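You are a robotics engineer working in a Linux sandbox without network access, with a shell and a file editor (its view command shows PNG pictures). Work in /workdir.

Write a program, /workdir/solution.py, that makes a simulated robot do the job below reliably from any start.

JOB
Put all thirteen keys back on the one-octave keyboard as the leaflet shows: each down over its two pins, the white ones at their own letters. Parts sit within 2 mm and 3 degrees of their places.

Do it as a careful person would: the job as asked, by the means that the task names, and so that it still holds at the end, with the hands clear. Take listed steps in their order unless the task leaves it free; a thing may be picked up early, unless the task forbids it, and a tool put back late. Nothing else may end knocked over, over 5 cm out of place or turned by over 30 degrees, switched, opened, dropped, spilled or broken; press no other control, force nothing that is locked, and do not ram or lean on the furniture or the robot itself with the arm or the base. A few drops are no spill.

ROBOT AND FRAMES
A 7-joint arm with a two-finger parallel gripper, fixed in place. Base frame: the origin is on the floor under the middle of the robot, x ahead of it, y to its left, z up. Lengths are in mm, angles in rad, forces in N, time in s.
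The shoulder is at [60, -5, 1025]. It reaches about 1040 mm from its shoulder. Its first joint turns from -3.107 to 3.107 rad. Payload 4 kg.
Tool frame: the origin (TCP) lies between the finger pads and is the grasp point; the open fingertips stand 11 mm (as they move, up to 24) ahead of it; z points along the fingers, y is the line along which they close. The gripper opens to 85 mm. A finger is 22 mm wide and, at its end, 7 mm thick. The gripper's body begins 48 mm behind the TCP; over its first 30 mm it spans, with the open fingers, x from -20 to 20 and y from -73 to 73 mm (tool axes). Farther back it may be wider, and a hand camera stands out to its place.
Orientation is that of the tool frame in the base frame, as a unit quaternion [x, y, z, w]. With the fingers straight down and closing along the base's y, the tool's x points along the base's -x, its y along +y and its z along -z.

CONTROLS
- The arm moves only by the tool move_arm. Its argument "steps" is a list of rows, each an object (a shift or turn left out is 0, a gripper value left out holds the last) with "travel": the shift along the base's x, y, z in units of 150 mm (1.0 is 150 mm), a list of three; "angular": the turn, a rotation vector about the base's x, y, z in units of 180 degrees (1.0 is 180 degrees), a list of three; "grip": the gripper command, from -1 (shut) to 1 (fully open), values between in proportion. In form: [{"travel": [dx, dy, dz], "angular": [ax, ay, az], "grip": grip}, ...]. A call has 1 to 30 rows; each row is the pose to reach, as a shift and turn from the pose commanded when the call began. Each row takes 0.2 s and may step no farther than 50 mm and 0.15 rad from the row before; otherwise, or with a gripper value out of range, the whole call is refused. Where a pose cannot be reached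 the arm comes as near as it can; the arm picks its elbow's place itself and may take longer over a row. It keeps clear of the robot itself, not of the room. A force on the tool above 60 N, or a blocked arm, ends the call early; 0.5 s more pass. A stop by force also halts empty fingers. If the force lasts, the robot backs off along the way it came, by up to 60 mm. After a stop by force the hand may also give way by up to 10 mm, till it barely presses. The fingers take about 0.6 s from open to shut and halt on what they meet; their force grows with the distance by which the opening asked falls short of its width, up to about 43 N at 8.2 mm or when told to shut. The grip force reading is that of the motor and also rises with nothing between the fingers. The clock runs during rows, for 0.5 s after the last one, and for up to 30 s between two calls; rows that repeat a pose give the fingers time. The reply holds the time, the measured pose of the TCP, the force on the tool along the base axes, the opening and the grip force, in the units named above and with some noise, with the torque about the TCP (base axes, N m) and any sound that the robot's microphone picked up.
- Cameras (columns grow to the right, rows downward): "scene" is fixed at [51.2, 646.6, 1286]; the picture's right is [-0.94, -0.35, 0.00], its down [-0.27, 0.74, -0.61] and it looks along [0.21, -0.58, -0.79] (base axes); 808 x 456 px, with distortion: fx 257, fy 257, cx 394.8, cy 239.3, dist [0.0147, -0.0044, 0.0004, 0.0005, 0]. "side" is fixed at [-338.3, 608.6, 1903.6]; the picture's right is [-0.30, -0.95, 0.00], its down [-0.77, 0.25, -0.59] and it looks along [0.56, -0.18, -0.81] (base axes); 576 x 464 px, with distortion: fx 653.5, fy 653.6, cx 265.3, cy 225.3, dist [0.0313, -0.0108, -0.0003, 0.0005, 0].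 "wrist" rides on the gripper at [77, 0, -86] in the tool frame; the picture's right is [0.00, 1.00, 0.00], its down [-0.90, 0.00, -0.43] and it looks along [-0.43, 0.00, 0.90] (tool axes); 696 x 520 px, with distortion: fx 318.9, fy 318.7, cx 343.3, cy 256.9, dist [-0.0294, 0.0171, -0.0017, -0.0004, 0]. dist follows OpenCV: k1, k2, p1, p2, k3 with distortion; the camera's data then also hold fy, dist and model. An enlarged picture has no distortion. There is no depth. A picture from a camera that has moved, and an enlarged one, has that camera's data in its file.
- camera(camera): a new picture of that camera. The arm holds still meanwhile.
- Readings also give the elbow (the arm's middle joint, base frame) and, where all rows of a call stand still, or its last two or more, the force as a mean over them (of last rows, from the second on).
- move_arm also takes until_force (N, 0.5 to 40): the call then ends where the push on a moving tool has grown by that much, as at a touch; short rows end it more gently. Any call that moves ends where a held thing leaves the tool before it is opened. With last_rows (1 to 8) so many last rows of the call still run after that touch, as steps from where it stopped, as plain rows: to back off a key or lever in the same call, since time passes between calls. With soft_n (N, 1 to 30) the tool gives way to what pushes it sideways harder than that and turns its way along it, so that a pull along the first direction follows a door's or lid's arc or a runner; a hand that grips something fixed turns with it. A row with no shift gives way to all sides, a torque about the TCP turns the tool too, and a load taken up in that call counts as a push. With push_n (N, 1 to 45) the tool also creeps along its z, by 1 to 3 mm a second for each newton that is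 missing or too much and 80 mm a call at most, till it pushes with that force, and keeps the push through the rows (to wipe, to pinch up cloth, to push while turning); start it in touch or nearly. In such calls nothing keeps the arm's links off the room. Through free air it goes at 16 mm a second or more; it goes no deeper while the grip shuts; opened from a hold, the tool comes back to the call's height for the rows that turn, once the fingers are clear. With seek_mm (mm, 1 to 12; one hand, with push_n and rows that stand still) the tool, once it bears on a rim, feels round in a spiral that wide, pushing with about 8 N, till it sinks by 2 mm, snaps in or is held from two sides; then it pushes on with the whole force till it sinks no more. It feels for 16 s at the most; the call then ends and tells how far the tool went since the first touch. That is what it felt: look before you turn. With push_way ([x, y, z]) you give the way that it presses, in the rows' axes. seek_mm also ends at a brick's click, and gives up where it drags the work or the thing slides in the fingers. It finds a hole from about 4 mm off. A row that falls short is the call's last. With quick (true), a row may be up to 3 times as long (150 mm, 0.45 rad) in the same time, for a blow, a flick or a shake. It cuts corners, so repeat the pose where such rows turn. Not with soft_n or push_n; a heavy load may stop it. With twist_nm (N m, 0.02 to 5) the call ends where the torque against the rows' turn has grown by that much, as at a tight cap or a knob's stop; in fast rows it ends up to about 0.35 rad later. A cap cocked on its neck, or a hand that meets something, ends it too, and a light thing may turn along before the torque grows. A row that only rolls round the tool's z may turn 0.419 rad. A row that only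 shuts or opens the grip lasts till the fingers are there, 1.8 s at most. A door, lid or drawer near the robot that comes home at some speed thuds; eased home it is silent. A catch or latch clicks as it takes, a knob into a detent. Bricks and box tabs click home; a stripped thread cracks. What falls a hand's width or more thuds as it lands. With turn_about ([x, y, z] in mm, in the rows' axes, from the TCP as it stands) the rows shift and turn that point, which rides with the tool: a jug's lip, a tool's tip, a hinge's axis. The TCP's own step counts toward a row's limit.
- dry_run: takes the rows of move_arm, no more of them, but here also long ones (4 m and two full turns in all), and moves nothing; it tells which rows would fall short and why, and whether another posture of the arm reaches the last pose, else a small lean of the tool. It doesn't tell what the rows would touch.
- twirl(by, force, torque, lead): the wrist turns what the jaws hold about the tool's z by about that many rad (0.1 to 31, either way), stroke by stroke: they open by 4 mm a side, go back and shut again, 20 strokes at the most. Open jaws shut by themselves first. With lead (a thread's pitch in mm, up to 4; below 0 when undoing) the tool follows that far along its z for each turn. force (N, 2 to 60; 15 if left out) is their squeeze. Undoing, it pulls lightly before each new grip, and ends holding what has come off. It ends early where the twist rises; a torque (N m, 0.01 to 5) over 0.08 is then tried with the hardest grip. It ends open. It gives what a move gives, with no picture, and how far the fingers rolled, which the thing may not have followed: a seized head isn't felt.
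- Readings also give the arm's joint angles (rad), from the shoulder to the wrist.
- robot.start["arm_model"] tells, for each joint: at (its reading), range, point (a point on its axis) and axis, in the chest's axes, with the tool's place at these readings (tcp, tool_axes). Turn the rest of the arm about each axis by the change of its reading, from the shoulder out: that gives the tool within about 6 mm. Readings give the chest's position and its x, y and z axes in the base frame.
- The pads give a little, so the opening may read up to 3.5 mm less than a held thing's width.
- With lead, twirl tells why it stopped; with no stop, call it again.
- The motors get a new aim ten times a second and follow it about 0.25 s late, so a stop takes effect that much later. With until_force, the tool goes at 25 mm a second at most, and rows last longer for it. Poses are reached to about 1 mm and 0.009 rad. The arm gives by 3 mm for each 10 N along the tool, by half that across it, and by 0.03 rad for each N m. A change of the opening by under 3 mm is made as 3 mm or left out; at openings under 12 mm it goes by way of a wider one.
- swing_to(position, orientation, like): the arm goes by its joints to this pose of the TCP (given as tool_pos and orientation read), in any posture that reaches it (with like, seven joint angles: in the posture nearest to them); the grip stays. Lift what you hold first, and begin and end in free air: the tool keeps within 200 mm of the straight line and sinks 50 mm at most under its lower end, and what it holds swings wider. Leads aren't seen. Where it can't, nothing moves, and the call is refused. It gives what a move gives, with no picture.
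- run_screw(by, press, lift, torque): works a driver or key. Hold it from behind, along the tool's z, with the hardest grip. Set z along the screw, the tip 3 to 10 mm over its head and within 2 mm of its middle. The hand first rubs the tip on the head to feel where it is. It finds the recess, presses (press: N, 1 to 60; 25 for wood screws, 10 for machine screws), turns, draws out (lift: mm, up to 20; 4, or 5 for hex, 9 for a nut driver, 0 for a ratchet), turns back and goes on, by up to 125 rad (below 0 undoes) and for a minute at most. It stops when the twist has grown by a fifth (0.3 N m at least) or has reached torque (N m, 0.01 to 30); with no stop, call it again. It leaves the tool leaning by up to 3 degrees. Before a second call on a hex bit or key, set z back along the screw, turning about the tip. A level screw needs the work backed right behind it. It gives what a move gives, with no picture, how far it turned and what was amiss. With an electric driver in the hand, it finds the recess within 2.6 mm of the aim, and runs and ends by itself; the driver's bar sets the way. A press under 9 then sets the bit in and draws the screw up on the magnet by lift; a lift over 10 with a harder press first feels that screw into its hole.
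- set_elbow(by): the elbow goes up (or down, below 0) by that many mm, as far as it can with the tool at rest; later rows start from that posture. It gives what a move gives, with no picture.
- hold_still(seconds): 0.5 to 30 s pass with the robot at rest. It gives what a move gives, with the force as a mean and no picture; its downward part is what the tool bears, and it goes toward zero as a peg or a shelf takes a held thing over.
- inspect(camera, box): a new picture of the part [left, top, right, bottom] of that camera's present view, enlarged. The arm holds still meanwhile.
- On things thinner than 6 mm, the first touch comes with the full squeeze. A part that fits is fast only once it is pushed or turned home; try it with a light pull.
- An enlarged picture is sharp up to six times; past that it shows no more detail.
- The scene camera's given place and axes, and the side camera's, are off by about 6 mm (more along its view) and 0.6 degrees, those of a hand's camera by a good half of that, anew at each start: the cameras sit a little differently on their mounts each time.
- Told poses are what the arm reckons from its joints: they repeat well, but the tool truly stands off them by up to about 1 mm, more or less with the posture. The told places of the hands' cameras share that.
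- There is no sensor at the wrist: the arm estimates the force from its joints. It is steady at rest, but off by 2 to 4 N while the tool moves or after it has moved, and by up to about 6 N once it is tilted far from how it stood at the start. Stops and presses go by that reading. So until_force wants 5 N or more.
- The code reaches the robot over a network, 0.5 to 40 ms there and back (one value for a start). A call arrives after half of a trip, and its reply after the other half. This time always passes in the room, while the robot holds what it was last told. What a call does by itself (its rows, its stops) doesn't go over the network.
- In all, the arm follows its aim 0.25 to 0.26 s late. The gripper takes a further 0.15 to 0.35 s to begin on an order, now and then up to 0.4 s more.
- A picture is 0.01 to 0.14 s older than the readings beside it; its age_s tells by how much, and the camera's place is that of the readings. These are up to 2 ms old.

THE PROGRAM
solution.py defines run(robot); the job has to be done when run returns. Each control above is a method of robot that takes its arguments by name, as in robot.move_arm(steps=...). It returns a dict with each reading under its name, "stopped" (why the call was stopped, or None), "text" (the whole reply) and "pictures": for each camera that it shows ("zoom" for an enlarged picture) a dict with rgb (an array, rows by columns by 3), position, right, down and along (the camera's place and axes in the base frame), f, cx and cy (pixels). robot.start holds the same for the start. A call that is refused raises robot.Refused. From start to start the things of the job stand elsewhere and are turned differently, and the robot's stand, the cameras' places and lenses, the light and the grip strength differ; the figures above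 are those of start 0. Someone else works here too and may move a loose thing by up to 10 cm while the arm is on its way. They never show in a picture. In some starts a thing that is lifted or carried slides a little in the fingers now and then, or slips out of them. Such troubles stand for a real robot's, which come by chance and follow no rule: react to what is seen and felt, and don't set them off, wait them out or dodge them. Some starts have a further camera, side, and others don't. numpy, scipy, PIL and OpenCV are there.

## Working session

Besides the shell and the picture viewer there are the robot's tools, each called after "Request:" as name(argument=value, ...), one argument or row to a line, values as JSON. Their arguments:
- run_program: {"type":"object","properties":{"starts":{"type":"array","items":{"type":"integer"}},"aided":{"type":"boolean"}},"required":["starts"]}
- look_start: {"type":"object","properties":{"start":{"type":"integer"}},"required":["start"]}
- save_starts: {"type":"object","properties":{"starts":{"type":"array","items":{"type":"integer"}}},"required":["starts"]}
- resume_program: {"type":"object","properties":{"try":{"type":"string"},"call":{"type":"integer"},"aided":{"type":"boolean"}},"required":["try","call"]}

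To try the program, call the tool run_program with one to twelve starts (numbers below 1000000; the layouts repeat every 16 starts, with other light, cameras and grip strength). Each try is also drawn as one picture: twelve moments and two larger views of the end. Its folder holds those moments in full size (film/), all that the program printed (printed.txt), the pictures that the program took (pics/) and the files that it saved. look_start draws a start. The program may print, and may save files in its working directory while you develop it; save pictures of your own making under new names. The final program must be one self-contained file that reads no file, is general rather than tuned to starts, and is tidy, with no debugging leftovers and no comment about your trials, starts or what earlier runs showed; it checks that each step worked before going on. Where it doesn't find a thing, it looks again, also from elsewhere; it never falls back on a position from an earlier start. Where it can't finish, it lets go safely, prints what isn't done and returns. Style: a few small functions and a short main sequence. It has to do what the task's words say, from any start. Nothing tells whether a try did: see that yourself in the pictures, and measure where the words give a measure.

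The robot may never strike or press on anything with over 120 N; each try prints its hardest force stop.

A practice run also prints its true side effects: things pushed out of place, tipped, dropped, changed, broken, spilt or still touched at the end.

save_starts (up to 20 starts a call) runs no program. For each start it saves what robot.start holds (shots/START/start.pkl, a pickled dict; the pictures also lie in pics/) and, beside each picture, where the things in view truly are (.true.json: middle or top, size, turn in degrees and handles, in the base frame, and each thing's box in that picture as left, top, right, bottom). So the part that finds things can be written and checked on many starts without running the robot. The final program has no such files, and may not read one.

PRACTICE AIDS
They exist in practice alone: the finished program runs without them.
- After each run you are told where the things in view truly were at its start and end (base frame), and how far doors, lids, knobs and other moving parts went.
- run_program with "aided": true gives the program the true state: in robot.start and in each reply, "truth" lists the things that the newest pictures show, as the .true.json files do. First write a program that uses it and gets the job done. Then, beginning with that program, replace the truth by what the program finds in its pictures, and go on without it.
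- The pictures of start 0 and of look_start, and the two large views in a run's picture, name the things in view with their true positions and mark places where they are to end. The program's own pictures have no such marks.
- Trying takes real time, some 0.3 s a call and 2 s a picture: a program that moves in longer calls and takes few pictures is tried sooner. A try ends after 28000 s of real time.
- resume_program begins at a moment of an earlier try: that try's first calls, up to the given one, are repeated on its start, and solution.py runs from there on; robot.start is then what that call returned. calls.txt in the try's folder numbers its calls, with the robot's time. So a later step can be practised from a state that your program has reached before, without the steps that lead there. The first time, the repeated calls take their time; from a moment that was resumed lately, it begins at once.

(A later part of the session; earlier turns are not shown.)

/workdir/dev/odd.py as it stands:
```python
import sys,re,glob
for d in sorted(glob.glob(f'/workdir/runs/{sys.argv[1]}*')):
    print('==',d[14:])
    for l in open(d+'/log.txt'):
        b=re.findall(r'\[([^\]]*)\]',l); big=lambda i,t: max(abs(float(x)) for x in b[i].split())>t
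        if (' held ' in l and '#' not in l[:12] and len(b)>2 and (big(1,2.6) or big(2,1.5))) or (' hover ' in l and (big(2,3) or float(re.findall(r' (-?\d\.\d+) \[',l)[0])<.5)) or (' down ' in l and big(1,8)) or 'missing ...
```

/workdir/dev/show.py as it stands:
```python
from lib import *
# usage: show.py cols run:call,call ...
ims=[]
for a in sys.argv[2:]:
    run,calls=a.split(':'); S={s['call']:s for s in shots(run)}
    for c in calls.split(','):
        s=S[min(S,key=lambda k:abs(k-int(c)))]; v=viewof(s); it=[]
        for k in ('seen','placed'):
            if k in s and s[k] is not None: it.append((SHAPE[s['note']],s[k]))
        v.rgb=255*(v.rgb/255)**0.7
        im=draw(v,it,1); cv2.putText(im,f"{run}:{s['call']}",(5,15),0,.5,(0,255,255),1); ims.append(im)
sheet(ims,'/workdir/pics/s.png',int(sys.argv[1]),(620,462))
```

Request:
run_program(
  starts=[5,6,7,9,10,13],
  aided=true,
)

```text
start 5: the program ran to its end; ended at 382 s after 285 calls; force stops 0; side effects: none; picture: runs/009_start5/film.png
truly, at the start (base frame, mm): keyboard chassis middle [513.0, 372.0, 764.0], turned -128.0 degrees; white key middle [649.0, 171.0, 755.0], turned -45.0 degrees; white key middle [334.0, 481.0, 755.0], turned -45.0 degrees; white key middle [715.0, 40.0, 755.0], turned 8.0 degrees; white key middle [259.0, 554.0, 755.0], turned -45.0 degrees; white key middle [371.0, 444.0, 755.0], turned -45.0 degrees; white key middle [686.0, 134.0, 755.0], turned -45.0 degrees; white key middle [296.0, 517.0, 755.0], turned -45.0 degrees; white key middle [612.0, 207.0, 755.0], turned -45.0 degrees; black key middle [389.0, 635.0, 761.0], turned -45.0 degrees; black key middle [432.0, 593.0, 761.0], turned -45.0 degrees; black key middle [474.0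, 551.0, 761.0], turned -45.0 degrees; black key middle [722.0, 305.0, 761.0], turned 72.0 degrees; black key middle [774.0, 257.0, 761.0], turned -45.0 degrees; work mat middle [537.0, 372.0, 743.0], turned -45.0 degrees
truly, at the end (base frame, mm): keyboard chassis middle [513.0, 372.0, 764.0], turned -128.0 degrees; white key middle [548.0, 449.0, 775.0], turned -128.0 degrees; white key middle [534.0, 430.0, 775.0], turned -128.0 degrees; white key middle [520.0, 411.0, 775.0], turned -128.0 degrees; white key middle [506.0, 392.0, 775.0], turned -128.0 degrees; white key middle [491.0, 374.0, 775.0], turned -128.0 degrees; white key middle [476.0, 355.0, 775.0], turned -128.0 degrees; white key middle [463.0, 337.0, 775.0], turned -127.0 degrees; white key middle [448.0, 318.0, 775.0], turned -127.0 degrees; black key middle [547.0, 403.0, 781.0], turned -128.0 degrees; black key middle [521.0, 370.0, 781.0], turned -128.0 degrees; black key middle [505.0, 348.0, 781.0], turned -128.0 degrees; black key middle [489.0, 327.0, 781.0], turned -128.0 degrees; black key middle [564.0, 425.0, 781.0], turned -128.0 degrees; work mat middle [537.0, 372.0, 743.0], turned -45.0 degrees; leaflet middle [740.0, 620.0, 873.0], turned -50.0 degrees

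start 6: the program ran to its end; ended at 381 s after 286 calls; force stops 0; side effects: none; picture: runs/009_start6/film.png
truly, at the start (base frame, mm): keyboard chassis middle [394.0, 393.0, 764.0], turned 46.0 degrees; white key middle [557.0, 202.0, 755.0], turned -45.0 degrees; white key middle [245.0, 515.0, 755.0], turned -45.0 degrees; white key middle [631.0, 129.0, 755.0], turned -45.0 degrees; white key middle [171.0, 588.0, 755.0], turned -45.0 degrees; white key middle [281.0, 478.0, 755.0], turned -45.0 degrees; white key middle [594.0, 165.0, 755.0], turned -45.0 degrees; white key middle [208.0, 552.0, 755.0], turned -45.0 degrees; white key middle [528.0, 249.0, 755.0], turned -51.0 degrees; black key middle [301.0, 669.0, 761.0], turned -45.0 degrees; black key middle [344.0, 626.0, 761.0], turned -45.0 degrees; black key middle [386.0, 584.0, 761.0], turned -45.0 degrees; black key middle [618.0, 353.0, 761.0], turned -119.0 degrees; black key middle [683.0, 287.0, 761.0], turned -45.0 degrees; work mat middle [447.0, 404.0, 743.0], turned -45.0 degrees
truly, at the end (base frame, mm): keyboard chassis middle [395.0, 393.0, 764.0], turned 46.0 degrees; white key middle [350.0, 321.0, 775.0], turned 46.0 degrees; white key middle [366.0, 338.0, 775.0], turned 46.0 degrees; white key middle [383.0, 355.0, 775.0], turned 46.0 degrees; white key middle [399.0, 373.0, 775.0], turned 46.0 degrees; white key middle [281.0, 478.0, 755.0], turned -45.0 degrees; white key middle [432.0, 406.0, 775.0], turned 46.0 degrees; white key middle [448.0, 423.0, 775.0], turned 46.0 degrees; white key middle [465.0, 440.0, 775.0], turned 46.0 degrees; black key middle [358.0, 366.0, 781.0], turned 46.0 degrees; black key middle [424.0, 435.0, 781.0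], turned 46.0 degrees; black key middle [386.0, 397.0, 781.0], turned 46.0 degrees; black key middle [405.0, 416.0, 781.0], turned 46.0 degrees; black key middle [338.0, 346.0, 781.0], turned 46.0 degrees; work mat middle [447.0, 404.0, 743.0], turned -45.0 degrees; leaflet middle [639.0, 618.0, 873.0], turned -40.0 degrees

start 7: the program ran to its end; ended at 394 s after 308 calls; force stops 0; side effects: none; picture: runs/009_start7/film.png
truly, at the start (base frame, mm): keyboard chassis middle [469.0, 472.0, 764.0], turned -131.0 degrees; white key middle [557.0, 273.0, 755.0], turned -45.0 degrees; white key middle [245.0, 585.0, 755.0], turned -45.0 degrees; white key middle [636.0, 144.0, 754.0], turned -57.0 degrees; white key middle [171.0, 659.0, 755.0], turned -45.0 degrees; white key middle [281.0, 549.0, 755.0], turned -45.0 degrees; white key middle [594.0, 236.0, 755.0], turned -45.0 degrees; white key middle [208.0, 622.0, 755.0], turned -45.0 degrees; white key middle [520.0, 310.0, 755.0], turned -45.0 degrees; black key middle [301.0, 740.0, 761.0], turned -45.0 degrees; black key middle [344.0, 697.0, 761.0], turned -45.0 degrees; black key middle [386.0, 655.0, 761.0], turned -45.0 degrees; black key middle [637.0, 404.0, 761.0], turned -45.0 degrees; black key middle [683.0, 358.0, 761.0], turned -45.0 degrees; work mat middle [447.0, 475.0, 743.0], turned -45.0 degrees
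truly, at the end (base frame, mm): keyboard chassis middle [469.0, 472.0, 764.0], turned -131.0 degrees; white key middle [509.0, 546.0, 775.0], turned -131.0 degrees; white key middle [494.0, 528.0, 775.0], turned -131.0 degrees; white key middle [479.0, 510.0, 775.0], turned -131.0 degrees; white key middle [463.0, 492.0, 775.0], turned -131.0 degrees; white key middle [448.0, 474.0, 775.0], turned -131.0 degrees; white key middle [433.0, 457.0, 775.0], turned -131.0 degrees; white key middle [413.0, 434.0, 783.0], turned -125.0 degrees; white key middle [392.0, 407.0, 786.0], turned -123.0 degrees; black key middle [460.0, 449.0, 781.0], turned -131.0 degrees; black key middle [443.0, 428.0, 781.0], turned -130.0 degrees; black key middle [478.0, 469.0, 781.0], turned -131.0 degrees; black key middle [523.0, 522.0, 781.0], turned -131.0 degrees; black key middle [504.0, 500.0, 781.0], turned -131.0 degrees; work mat middle [447.0, 475.0, 743.0], turned -45.0 degrees; leaflet middle [646.0, 705.0, 873.0], turned -51.0 degrees

start 9: the program ran to its end; ended at 394 s after 293 calls; force stops 0; side effects: none; picture: runs/009_start9/film.png
truly, at the start (base frame, mm): keyboard chassis middle [482.0, 414.0, 764.0], turned -142.0 degrees; white key middle [593.0, 238.0, 755.0], turned -45.0 degrees; white key middle [280.0, 550.0, 755.0], turned -45.0 degrees; white key middle [666.0, 164.0, 755.0], turned -45.0 degrees; white key middle [206.0, 624.0, 755.0], turned -45.0 degrees; white key middle [317.0, 513.0, 755.0], turned -45.0 degrees; white key middle [629.0, 201.0, 755.0], turned -45.0 degrees; white key middle [243.0, 587.0, 755.0], turned -45.0 degrees; white key middle [556.0, 274.0, 755.0], turned -45.0 degrees; black key middle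 [289.0, 739.0, 761.0], turned -86.0 degrees; black key middle [379.0, 662.0, 761.0], turned -45.0 degrees; black key middle [421.0, 619.0, 761.0], turned -45.0 degrees; black key middle [672.0, 368.0, 761.0], turned -45.0 degrees; black key middle [718.0, 322.0, 761.0], turned -45.0 degrees; work mat middle [482.0, 440.0, 743.0], turned -45.0 degrees
truly, at the end (base frame, mm): keyboard chassis middle [482.0, 414.0, 764.0], turned -142.0 degrees; white key middle [535.0, 478.0, 775.0], turned -142.0 degrees; white key middle [517.0, 464.0, 775.0], turned -142.0 degrees; white key middle [499.0, 450.0, 775.0], turned -142.0 degrees; white key middle [480.0, 435.0, 775.0], turned -142.0 degrees; white key middle [461.0, 421.0, 775.0], turned -142.0 degrees; white key middle [443.0, 407.0, 775.0], turned -142.0 degrees; white key middle [425.0, 392.0, 775.0], turned -142.0 degrees; white key middle [406.0, 377.0, 775.0], turned -142.0 degrees; black key middle [453.0, 383.0, 792.0], turned -142.0 degrees; black key middle [522.0, 435.0, 781.0], turned -142.0 degrees; black key middle [489.0, 410.0, 781.0], turned -142.0 degrees; black key middle [544.0, 452.0, 781.0], turned -142.0 degrees; black key middle [468.0, 394.0, 781.0], turned -142.0 degrees; work mat middle [482.0, 440.0, 743.0], turned -45.0 degrees; leaflet middle [656.0, 672.0, 873.0], turned -45.0 degrees

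start 10: the program ran to its end; ended at 365 s after 296 calls; force stops 0; side effects: none; picture: runs/009_start10/film.png
truly, at the start (base frame, mm): keyboard chassis middle [530.0, 417.0, 764.0], turned -45.0 degrees; white key middle [628.0, 202.0, 755.0], turned -45.0 degrees; white key middle [315.0, 515.0, 755.0], turned -45.0 degrees; white key middle [739.0, 107.0, 755.0], turned -162.0 degrees; white key middle [242.0, 588.0, 755.0], turned -45.0 degrees; white key middle [352.0, 478.0, 755.0], turned -45.0 degrees; white key middle [665.0, 165.0, 755.0], turned -45.0 degrees; white key middle [279.0, 552.0, 755.0], turned -45.0 degrees; white key middle [591.0, 239.0, 755.0], turned -45.0 degrees; black key middle [372.0, 669.0, 761.0], turned -45.0 degrees; black key middle [414.0, 626.0, 761.0], turned -45.0 degrees; black key middle [457.0, 584.0, 761.0], turned -45.0 degrees; black key middle [708.0, 333.0, 761.0], turned -45.0 degrees; black key middle [754.0, 287.0, 761.0], turned -45.0 degrees; work mat middle [518.0, 404.0, 743.0], turned -45.0 degrees
truly, at the end (base frame, mm): keyboard chassis middle [530.0, 417.0, 764.0], turned -45.0 degrees; white key middle [459.0, 463.0, 775.0], turned -45.0 degrees; white key middle [476.0, 446.0, 775.0], turned -45.0 degrees; white key middle [493.0, 430.0, 775.0], turned -45.0 degrees; white key middle [509.0, 413.0, 775.0], turned -45.0 degrees; white key middle [526.0, 396.0, 775.0], turned -45.0 degrees; white key middle [543.0, 380.0, 775.0], turned -45.0 degrees; white key middle [559.0, 363.0, 775.0], turned -45.0 degrees; white key middle [576.0, 346.0, 775.0], turned -45.0 degrees; black key middle [485.0, 475.0, 781.0], turned -45.0 degrees; black key middle [553.0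, 406.0, 781.0], turned -45.0 degrees; black key middle [534.0, 426.0, 781.0], turned -45.0 degrees; black key middle [572.0, 387.0, 781.0], turned -45.0 degrees; black key middle [504.0, 454.0, 781.0], turned -45.0 degrees; work mat middle [518.0, 404.0, 743.0], turned -45.0 degrees; leaflet middle [726.0, 636.0, 873.0], turned -47.0 degrees

start 13: the program ran to its end; ended at 363 s after 297 calls; force stops 0; side effects: none; picture: runs/009_start13/film.png
truly, at the start (base frame, mm): keyboard chassis middle [378.0, 346.0, 764.0], turned -45.0 degrees; white key middle [477.0, 131.0, 755.0], turned -45.0 degrees; white key middle [163.0, 443.0, 755.0], turned -45.0 degrees; white key middle [564.0, 4.0, 754.0], turned -138.0 degrees; white key middle [89.0, 516.0, 755.0], turned -45.0 degrees; white key middle [200.0, 406.0, 755.0], turned -45.0 degrees; white key middle [514.0, 95.0, 755.0], turned -45.0 degrees; white key middle [126.0, 479.0, 755.0], turned -45.0 degrees; white key middle [440.0, 168.0, 755.0], turned -45.0 degrees; black key middle [219.0, 597.0, 761.0], turned -45.0 degrees; black key middle [262.0, 555.0, 761.0], turned -45.0 degrees; black key middle [304.0, 513.0, 761.0], turned -45.0 degrees; black key middle [556.0, 262.0, 761.0], turned -45.0 degrees; black key middle [602.0, 217.0, 761.0], turned -45.0 degrees; work mat middle [366.0, 333.0, 743.0], turned -45.0 degrees
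truly, at the end (base frame, mm): keyboard chassis middle [378.0, 346.0, 764.0], turned -45.0 degrees; white key middle [307.0, 391.0, 775.0], turned -45.0 degrees; white key middle [324.0, 375.0, 775.0], turned -45.0 degrees; white key middle [340.0, 358.0, 775.0], turned -45.0 degrees; white key middle [357.0, 342.0, 775.0], turned -45.0 degrees; white key middle [374.0, 326.0, 775.0], turned -45.0 degrees; white key middle [391.0, 308.0, 775.0], turned -45.0 degrees; white key middle [408.0, 292.0, 775.0], turned -45.0 degrees; white key middle [424.0, 275.0, 775.0], turned -45.0 degrees; black key middle [332.0, 403.0, 781.0], turned -45.0 degrees; black key middle [382.0, 354.0, 781.0], turned -45.0 degrees; black key middle [304.0, 513.0, 761.0], turned -45.0 degrees; black key middle [401.0, 336.0, 781.0], turned -45.0 degrees; black key middle [352.0, 383.0, 781.0], turned -45.0 degrees; work mat middle [366.0, 333.0, 743.0], turned -45.0 degrees; leaflet middle [614.0, 505.0, 873.0], turned -44.0 degrees
```

```bash
cd /workdir; python3 dev/odd.py 009
```

```text
== 009_start10
[58] hover C 0.93 [624.8 205.4 755.4] yaw -45.0 pitch 0.1 roll -0.3 [ 0.11  0.94 -0.1   0.43 -3.18 -0.16]
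[130] hover G 0.91 [351.  479.2 755.3] yaw -44.9 pitch 0.1 roll 0.1 [ 4.66  1.73  3.71  0.64 -1.41 -0.48]
== 009_start13
[48] hover C 0.91 [474.  134.8 755.6] yaw -45.2 pitch 0.3 roll 0.2 [ 0.08  0.29  0.59  0.5  -4.02 -0.11]
[268] hover C# 0.0 [466.5 383.2 758.7] yaw -135.3 pitch 0.2 roll -0.1 [-0.  0.  0. -0.  0. -0.]
[282] hover C# 0.0 [430.7 421.5 760.3] yaw 45.0 pitch 0.2 roll 2.6 [ 0.  0.  0.  0. -0. -0.]
== 009_start5
[47] hover C 0.92 [645.8 173.8 755.8] yaw -45.0 pitch 0.5 roll 1.2 [-0.18  0.57 -0.32  1.06 -3.77 -0.18]
[119] hover G 0.89 [370.1 445.5 755.6] yaw -45.0 pitch 0.2 roll 0.4 [ 3.71 -1.59  3.5   0.45 -1.08 -0.31]
[137] hover A 0.91 [687.1 133.1 756.3] yaw -45.0 pitch 0.8 roll 1.6 [-1.37  0.76  0.99  0.87  4.1  -0.2 ]
[155] hover B 0.88 [301.2 514.3 756.3] yaw -45.0 pitch 0.9 roll 1.3 [-0.48  0.76  0.69  0.57  4.93 -0.09]
== 009_start6
[48] hover C 0.95 [554.  205.1 755.6] yaw -45.1 pitch 0.2 roll 0.2 [ 1.09  0.47  0.73  0.79 -4.43 -0.19]
[117] missing G
[156] hover B 0.86 [211.6 547.6 755.3] yaw -45.1 pitch 0.1 roll 0.1 [-0.5   0.29  0.26  0.48  3.14 -0.13]
[192] hover C# 0.8 [683.  286.7 761.7] yaw -45.1 pitch 0.2 roll -0.2 [ 0.57  2.48 -4.99 -0.43 -0.09 -0.17]
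[211] hover C# 0.66 [302.1 668.9 763.6] yaw -45.0 pitch 2.0 roll -0.3 [ 0.39  3.03 -1.26  1.36  0.02 -0.03]
== 009_start7
[65] held C 0.93 [-0.12 -0.23 -0.29 -0.27  0.    1.37] chassis 0.89 [-0.28  2.15  2.65  0.25 -0.48  0.44]
[83] held D 0.94 [ 0.08 -0.32 -0.02 -0.04 -0.36  1.89] chassis 0.9 [-0.36  1.18  2.17  0.23 -0.48  0.41]
[101] held E 0.87 [ 0.03 -0.01 -0.34  0.02  0.4   1.89] chassis 0.9 [-0.63  0.23  2.03  0.19 -0.52  0.31]
[129] hover G 0.9 [280.2 550.5 756.3] yaw -43.1 pitch 0.6 roll -0.9 [-0.01 -3.24 -0.87 -0.02  0.07  0.16]
[155] held A 0.93 [ 0.06 -0.27 -0.12 -0.05 -0.65  1.82] chassis 0.86 [-0.63 -1.77  1.03  0.14 -0.46  0.28]
[175]  down [ -0.46  -0.68 -15.28   0.21   0.11   0.06] [-0.6, -0.2, 2.0] [-0.15, -0.05, 0.15]
[183] hover high C 0.97 [520.6 310.8 756.2] yaw -43.2 pitch 0.3 roll -0.8 [-2.66  4.06  2.45  0.85  0.14  0.03]
[193]  down [  1.66   1.09 -23.87  -0.21  -0.13  -0.13] [0.7, -0.6, 4.1] [0.39, 0.31, 0.13]
[201] hover C# 0.79 [636.8 404.9 762.6] yaw -43.2 pitch 0.5 roll -1.3 [1.05 3.38 2.37 0.74 0.02 0.08]
[210] held C# 0.82 [-0.47 -0.15 -0.   -0.2   0.42  1.49] chassis 0.79 [-0.07  1.84  2.43  0.21 -0.41  0.46]
[229] held D# 0.86 [-0.41 -0.55 -0.11  0.01  0.21  1.46] chassis 0.85 [-0.37  0.99  2.04  0.2  -0.4   0.37]
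[239] hover C# 0.73 [385.9 655.6 763.7] yaw -43.2 pitch 1.1 roll -0.9 [ 4.13 -3.48 -0.99  0.08 -0.63  0.09]
[248] held F# 0.87 [-0.37 -0.5  -1.   -0.51 -0.05  1.39] chassis 0.92 [-0.16 -0.62  1.64  0.07 -0.44  0.25]
[258] hover C# 0.25 [295.5 744.8 761.3] yaw -43.5 pitch -0.3 roll -9.5 [-2.02 -1.84  2.7  -0.76 -8.19 -0.24]
[290] hover C# 0.89 [343.1 697.8 763.3] yaw -43.2 pitch 0.9 roll -0.8 [ 4.34 -1.83 -0.84 -0.01 -1.8   0.15]
[299] held A# 0.78 [-0.36 -0.56 -0.58 -0.56 -0.23  0.98] chassis 0.97 [-0.21 -2.21  0.56  0.02 -0.45  0.36]
== 009_start9
[91] hover E 0.92 [670.1 161.7 756.5] yaw -44.4 pitch 0.9 roll -0.3 [-1.23  0.78  0.54  1.2   4.47  0.11]
[275] hover C# 0.85 [289.1 739.2 762.1] yaw -85.4 pitch 0.4 roll -1.3 [ 0.35  0.24  1.74  0.36 -4.36  1.05]
[286]  down [  1.35  -0.48 -17.53   0.04  -0.1   -0.08] [0.5, -2.4, 0.1] [0.03, -0.1, 0.01]
```

```bash
cd /workdir && grep -h "tips\|mount" runs/009*/log.txt runs/008*/log.txt| cut -c1-150; head -6 runs/009_start7/log.txt;  grep spot runs/009_start6/log.txt | head -20; awk -F'[][]' '$2>=275' runs/009_start9/log.txt | cut -c1-150; grep "spot.*C#" runs/009_start13/log.txt; cd dev; python3 show.py 3 009_start7:4,6,8,10 009_start9:284,291
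```

```text
[10] tips [-1.56 -1.78  1.69] 0.82105625
[10] mount [ 79.33   2.28 -85.8 ] [-0.41  0.21 -0.09] rms 0.2640688393380377 [ 0.01  0.07 -0.  ] [530.1 417.3 745.8] yaw -45.0 pitch 0.0 roll -0.0
[10] tips [-4.32  0.16  5.21] 0.81195045
[10] mount [ 81.04   0.39 -89.71] [-0.16  0.09  0.45] rms 0.6409858604199764 [0.15 0.08 0.09] [378.4 346.1 745.5] yaw -45.1 pitch 0.0 roll -0.0
[10] tips [ 4.74 -2.79  0.42] 0.8623885
[10] mount [ 72.73   3.68 -85.36] [-0.02 -0.31  0.39] rms 0.3438971513633792 [ 0.12 -0.04 -0.01] [513.3 371.9 746.3] yaw -127.9 pitch 0.0 roll -0.0
[10] tips [0.3  0.81 5.09] 0.82836795
[10] mount [ 76.79  -0.92 -89.28] [-0.4   0.36  0.05] rms 0.24473529686577516 [-0.08  0.1   0.03] [394.3 392.9 746. ] yaw 46.1 pitch 0.0 roll -0.0
[10] tips [-3.7  -0.75 -0.61] 0.81685746
[10] mount [ 80.17  -3.73 -85.21] [ 0.31  1.33 -1.19] rms 2.8653666602612176 [-0.01 -0.76 -0.54] [468.5 471.7 745.8] yaw -129.2 pitch 0.0 roll -0.0
[10] tips [7.09 1.79 5.79] 0.8099623
[10] mount [ 73.49  -1.18 -88.27] [-0.6   0.26 -0.38] rms 0.252807250213329 [-0.03 -0.   -0.  ] [481.3 414.3 746.6] yaw -141.6 pitch 0.0 roll -0.0
[10] tips [ 0.01 -1.49  4.71] 0.80996996
[10] mount [ 76.82   1.32 -89.85] [ 0.26  0.12 -0.51] rms 0.19159652169988034 [-0.03  0.12  0.01] [474.7 470.  745.9] yaw 56.0 pitch 0.0 roll -0.0
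[10] tips [ 1.06 -0.37 -0.28] 0.8132554
[10] mount [ 74.58   0.24 -84.35] [ 0.17  0.12 -0.5 ] rms 0.3509978850498286 [ 0.01  0.08 -0.02] [390.7 349.9 746.1] yaw 21.0 pitch 0.0 roll -0.0
[10] tips [1.79 0.76 1.99] 0.838413
[10] mount [ 76.29   0.06 -86.42] [-0.52 -0.34  0.26] rms 0.2131240472743331 [-0.09  0.05  0.01] [495.6 452.7 746.1] yaw -45.4 pitch 0.0 roll -0.0
[10] tips [-0.3  -0.01  3.21] 0.8160049
[10] mount [ 77.46  -1.08 -87.86] [-0.03  0.12  0.08] rms 0.3896567740268266 [0.11 0.09 0.01] [404.1 386.1 746.3] yaw -45.9 pitch 0.0 roll -0.0
[10] tips [ 3.04  0.86 -3.5 ] 0.80415726
[10] mount [ 74.12  -0.42 -81.59] [ 0.1   0.02 -0.1 ] rms 0.2177697514405693 [0.02 0.03 0.03] [387.1 297.6 746.4] yaw -158.4 pitch 0.0 roll -0.0
[10] tips [0.3  2.12 3.88] 0.83658344
[10] mount [ 76.5   -1.43 -88.22] [-0.2  -0.05 -0.15] rms 0.6297241476486098 [0.18 0.14 0.03] [458.  341.  745.4] yaw -44.8 pitch 0.0 roll -0.0
[2] chassis 0.7597625 0.57565916 [464.5 471.1 745.9] yaw -130.5 pitch -0.3 roll -0.0 0.76884425
[4] cal [470.5 469.3 746.7] yaw -130.5 pitch 0.3 roll -0.1 0.8921162
[6] cal [461.8 466.7 742. ] yaw -131.7 pitch -6.0 roll -2.2 0.2498996
[8] cal [465.4 471.3 745.7] yaw -130.4 pitch -0.3 roll 0.4 0.86449
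[10] cal [466.  476.5 747.4] yaw -130.5 pitch -0.2 roll 0.3 0.9194499
[10] tips [-3.7  -0.75 -0.61] 0.81685746
[13] spot 0.62 0.88 high C 0.96 [527.6 248.7 754.2] yaw -51.3 pitch 0.4 roll 0.2
[14] spot 0.56 0.68 A 0.99 [594.7 163.8 754.3] yaw -44.9 pitch -0.1 roll -1.4
[15] spot 0.53 0.93 high C 0.58 [261.2 465.7 751.5] yaw -223.6 pitch 0.4 roll -0.9
[16] spot 0.53 0.45 E 0.99 [633.3 125.3 754.6] yaw -45.0 pitch -0.5 roll 0.1
[17] spot 0.48 0.69 C 0.91 [552.9 205.5 754.9] yaw -44.9 pitch -0.6 roll 4.6
[18] spot 0.2 0.31 C 0.25 [ 609.5 -219.2  755.4] yaw 47.2 pitch -2.7 roll -1.6
[19] spot 0.7 0.9 C# 0.79 [617.5 353.  760.4] yaw -119.2 pitch -0.3 roll -0.4
[20] spot 0.62 0.51 C# 0.49 [305.8 486.1 760.9] yaw -44.6 pitch -0.2 roll 6.6
[21] spot 0.49 0.98 C# 1.0 [680.8 285.4 766.6] yaw -44.9 pitch 0.6 roll -0.1
[22] spot 0.21 0.57 C# 0.3 [425.7 289.1 762. ] yaw -44.0 pitch -0.2 roll -7.5
[25] spot 0.36 0.75 high C 0.61 [351.  496.3 755.1] yaw -225.6 pitch -0.0 roll -8.1
[26] spot 0.31 0.37 A 0.44 [331.2 261.8 752.9] yaw 20.3 pitch 0.1 roll 1.6
[27] spot 0.28 0.51 E 0.34 [689.6 579.5 754.5] yaw -200.6 pitch -0.6 roll 4.3
[28] spot 0.22 0.38 high C 0.32 [585.4 621.5 758.3] yaw -201.1 pitch -1.3 roll 4.5
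[29] spot 0.22 0.31 C 0.34 [756.3 499.8 754.5] yaw -260.1 pitch -1.0 roll -5.6
[30] spot 0.21 0.41 B 0.29 [317.9 520.6 752.5] yaw -46.0 pitch 0.5 roll 1.0
[31] spot 0.22 0.65 C# 0.47 [738.5 502.3 758.9] yaw -26.7 pitch 0.7 roll 4.1
[32] spot 0.19 0.51 C# 0.34 [708.5 525.9 760.8] yaw -208.1 pitch -0.5 roll 0.8
[35] spot 0.67 0.44 B 0.89 [211.7 547.1 755. ] yaw -45.0 pitch -0.4 roll -3.0
[36] spot 0.64 0.5 F 0.93 [167.3 591.3 754.5] yaw -44.9 pitch -0.3 roll 0.6
[275] hover C# 0.85 [289.1 739.2 762.1] yaw -85.4 pitch 0.4 roll -1.3 [ 0.35  0.24  1.74  0.36 -4.36  1.05]
[278]  at grasp [-0.26 -0.19  0.52  0.17  0.06  0.23]
[279]  closed 10.8 24.6 [0.6, -0.8, 0.3]
[284] held A# 0.62 [-0.04 -0.19 -0.19 -0.29 -0.94 -0.6 ] chassis 1.0 [ 0.15 -0.09 -0.25 -0.02 -0.04  0.04]
[284]  width 10.8 24.5
[285]  above [ 0.02  0.58 -0.4   0.04 -0.1  -0.08] [1.6, -2.1, -0.6]
[286]    # move_arm ["stopped in row 7: the force on the tool changed by as much as was asked; the commanded pose now lies on the row's line, as far a
[286]  down [  1.35  -0.48 -17.53   0.04  -0.1   -0.08] [0.5, -2.4, 0.1] [0.03, -0.1, 0.01]
[291] placed A# 0.33 [ 1.75 -0.4   1.37 -0.69  0.88  0.75] chassis 1.0 [ 0.16 -0.38 -0.43 -0.02 -0.06  0.02]
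[18] spot 0.69 0.73 C# 0.82 [557.4 261.9 759.8] yaw -45.1 pitch 0.2 roll -0.4
[19] spot 0.65 0.75 C# 0.87 [603.4 215.4 760.5] yaw -44.9 pitch -0.0 roll -2.3
[20] spot 0.29 0.58 C# 0.12 [251.9 426.3 760.8] yaw -59.5 pitch -0.3 roll -0.5
[21] spot 0.29 0.6 C# 0.49 [610.8 451.9 760. ] yaw 34.9 pitch 0.4 roll -6.1
[26] spot 0.93 0.77 C# 0.76 [305.1 515.  760.1] yaw -45.0 pitch -0.2 roll 0.5
[27] spot 0.23 0.62 C# 0.42 [400.6 455.4 761. ] yaw 44.9 pitch 0.8 roll 3.4
[28] spot 0.17 0.51 C# 0.38 [609.5 473.5 763.1] yaw -142.5 pitch -0.7 roll 0.7
[36] spot 0.68 0.61 C# 0.93 [220.  596.4 760.5] yaw -45.0 pitch 0.1 roll -1.3
[37] spot 0.67 0.72 C# 0.85 [262.2 554.3 760.4] yaw -45.3 pitch 0.2 roll 1.9
[38] spot 0.21 0.54 C# 0.29 [437.5 206.8 760.8] yaw -225.8 pitch 0.7 roll 5.4
[43] spot 0.2 0.95 C# 0.77 [466.5 383.2 758.7] yaw -135.3 pitch 0.2 roll -0.1
[44] spot 0.2 0.59 C# 0.34 [589.6 471.6 761.3] yaw -94.8 pitch -1.1 roll 1.9
[45] spot 0.19 0.89 C# 0.73 [380.2 469.3 760.4] yaw 44.9 pitch -0.0 roll 1.4
[278] spot 0.44 0.65 C# 0.68 [617.  431.2 759.9] yaw 36.1 pitch -0.8 roll 7.0
[279] spot 0.22 0.78 C# 0.78 [430.7 421.5 760.3] yaw 45.0 pitch 0.2 roll 2.6
[294] spot 0.23 0.59 C# 0.64 [490.8 361.6 760.8] yaw -135.2 pitch 0.1 roll -3.9
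[295] spot 0.12 0.51 C# 0.35 [704.7 371.5 759.6] yaw -78.3 pitch 1.3 roll 0.8
```

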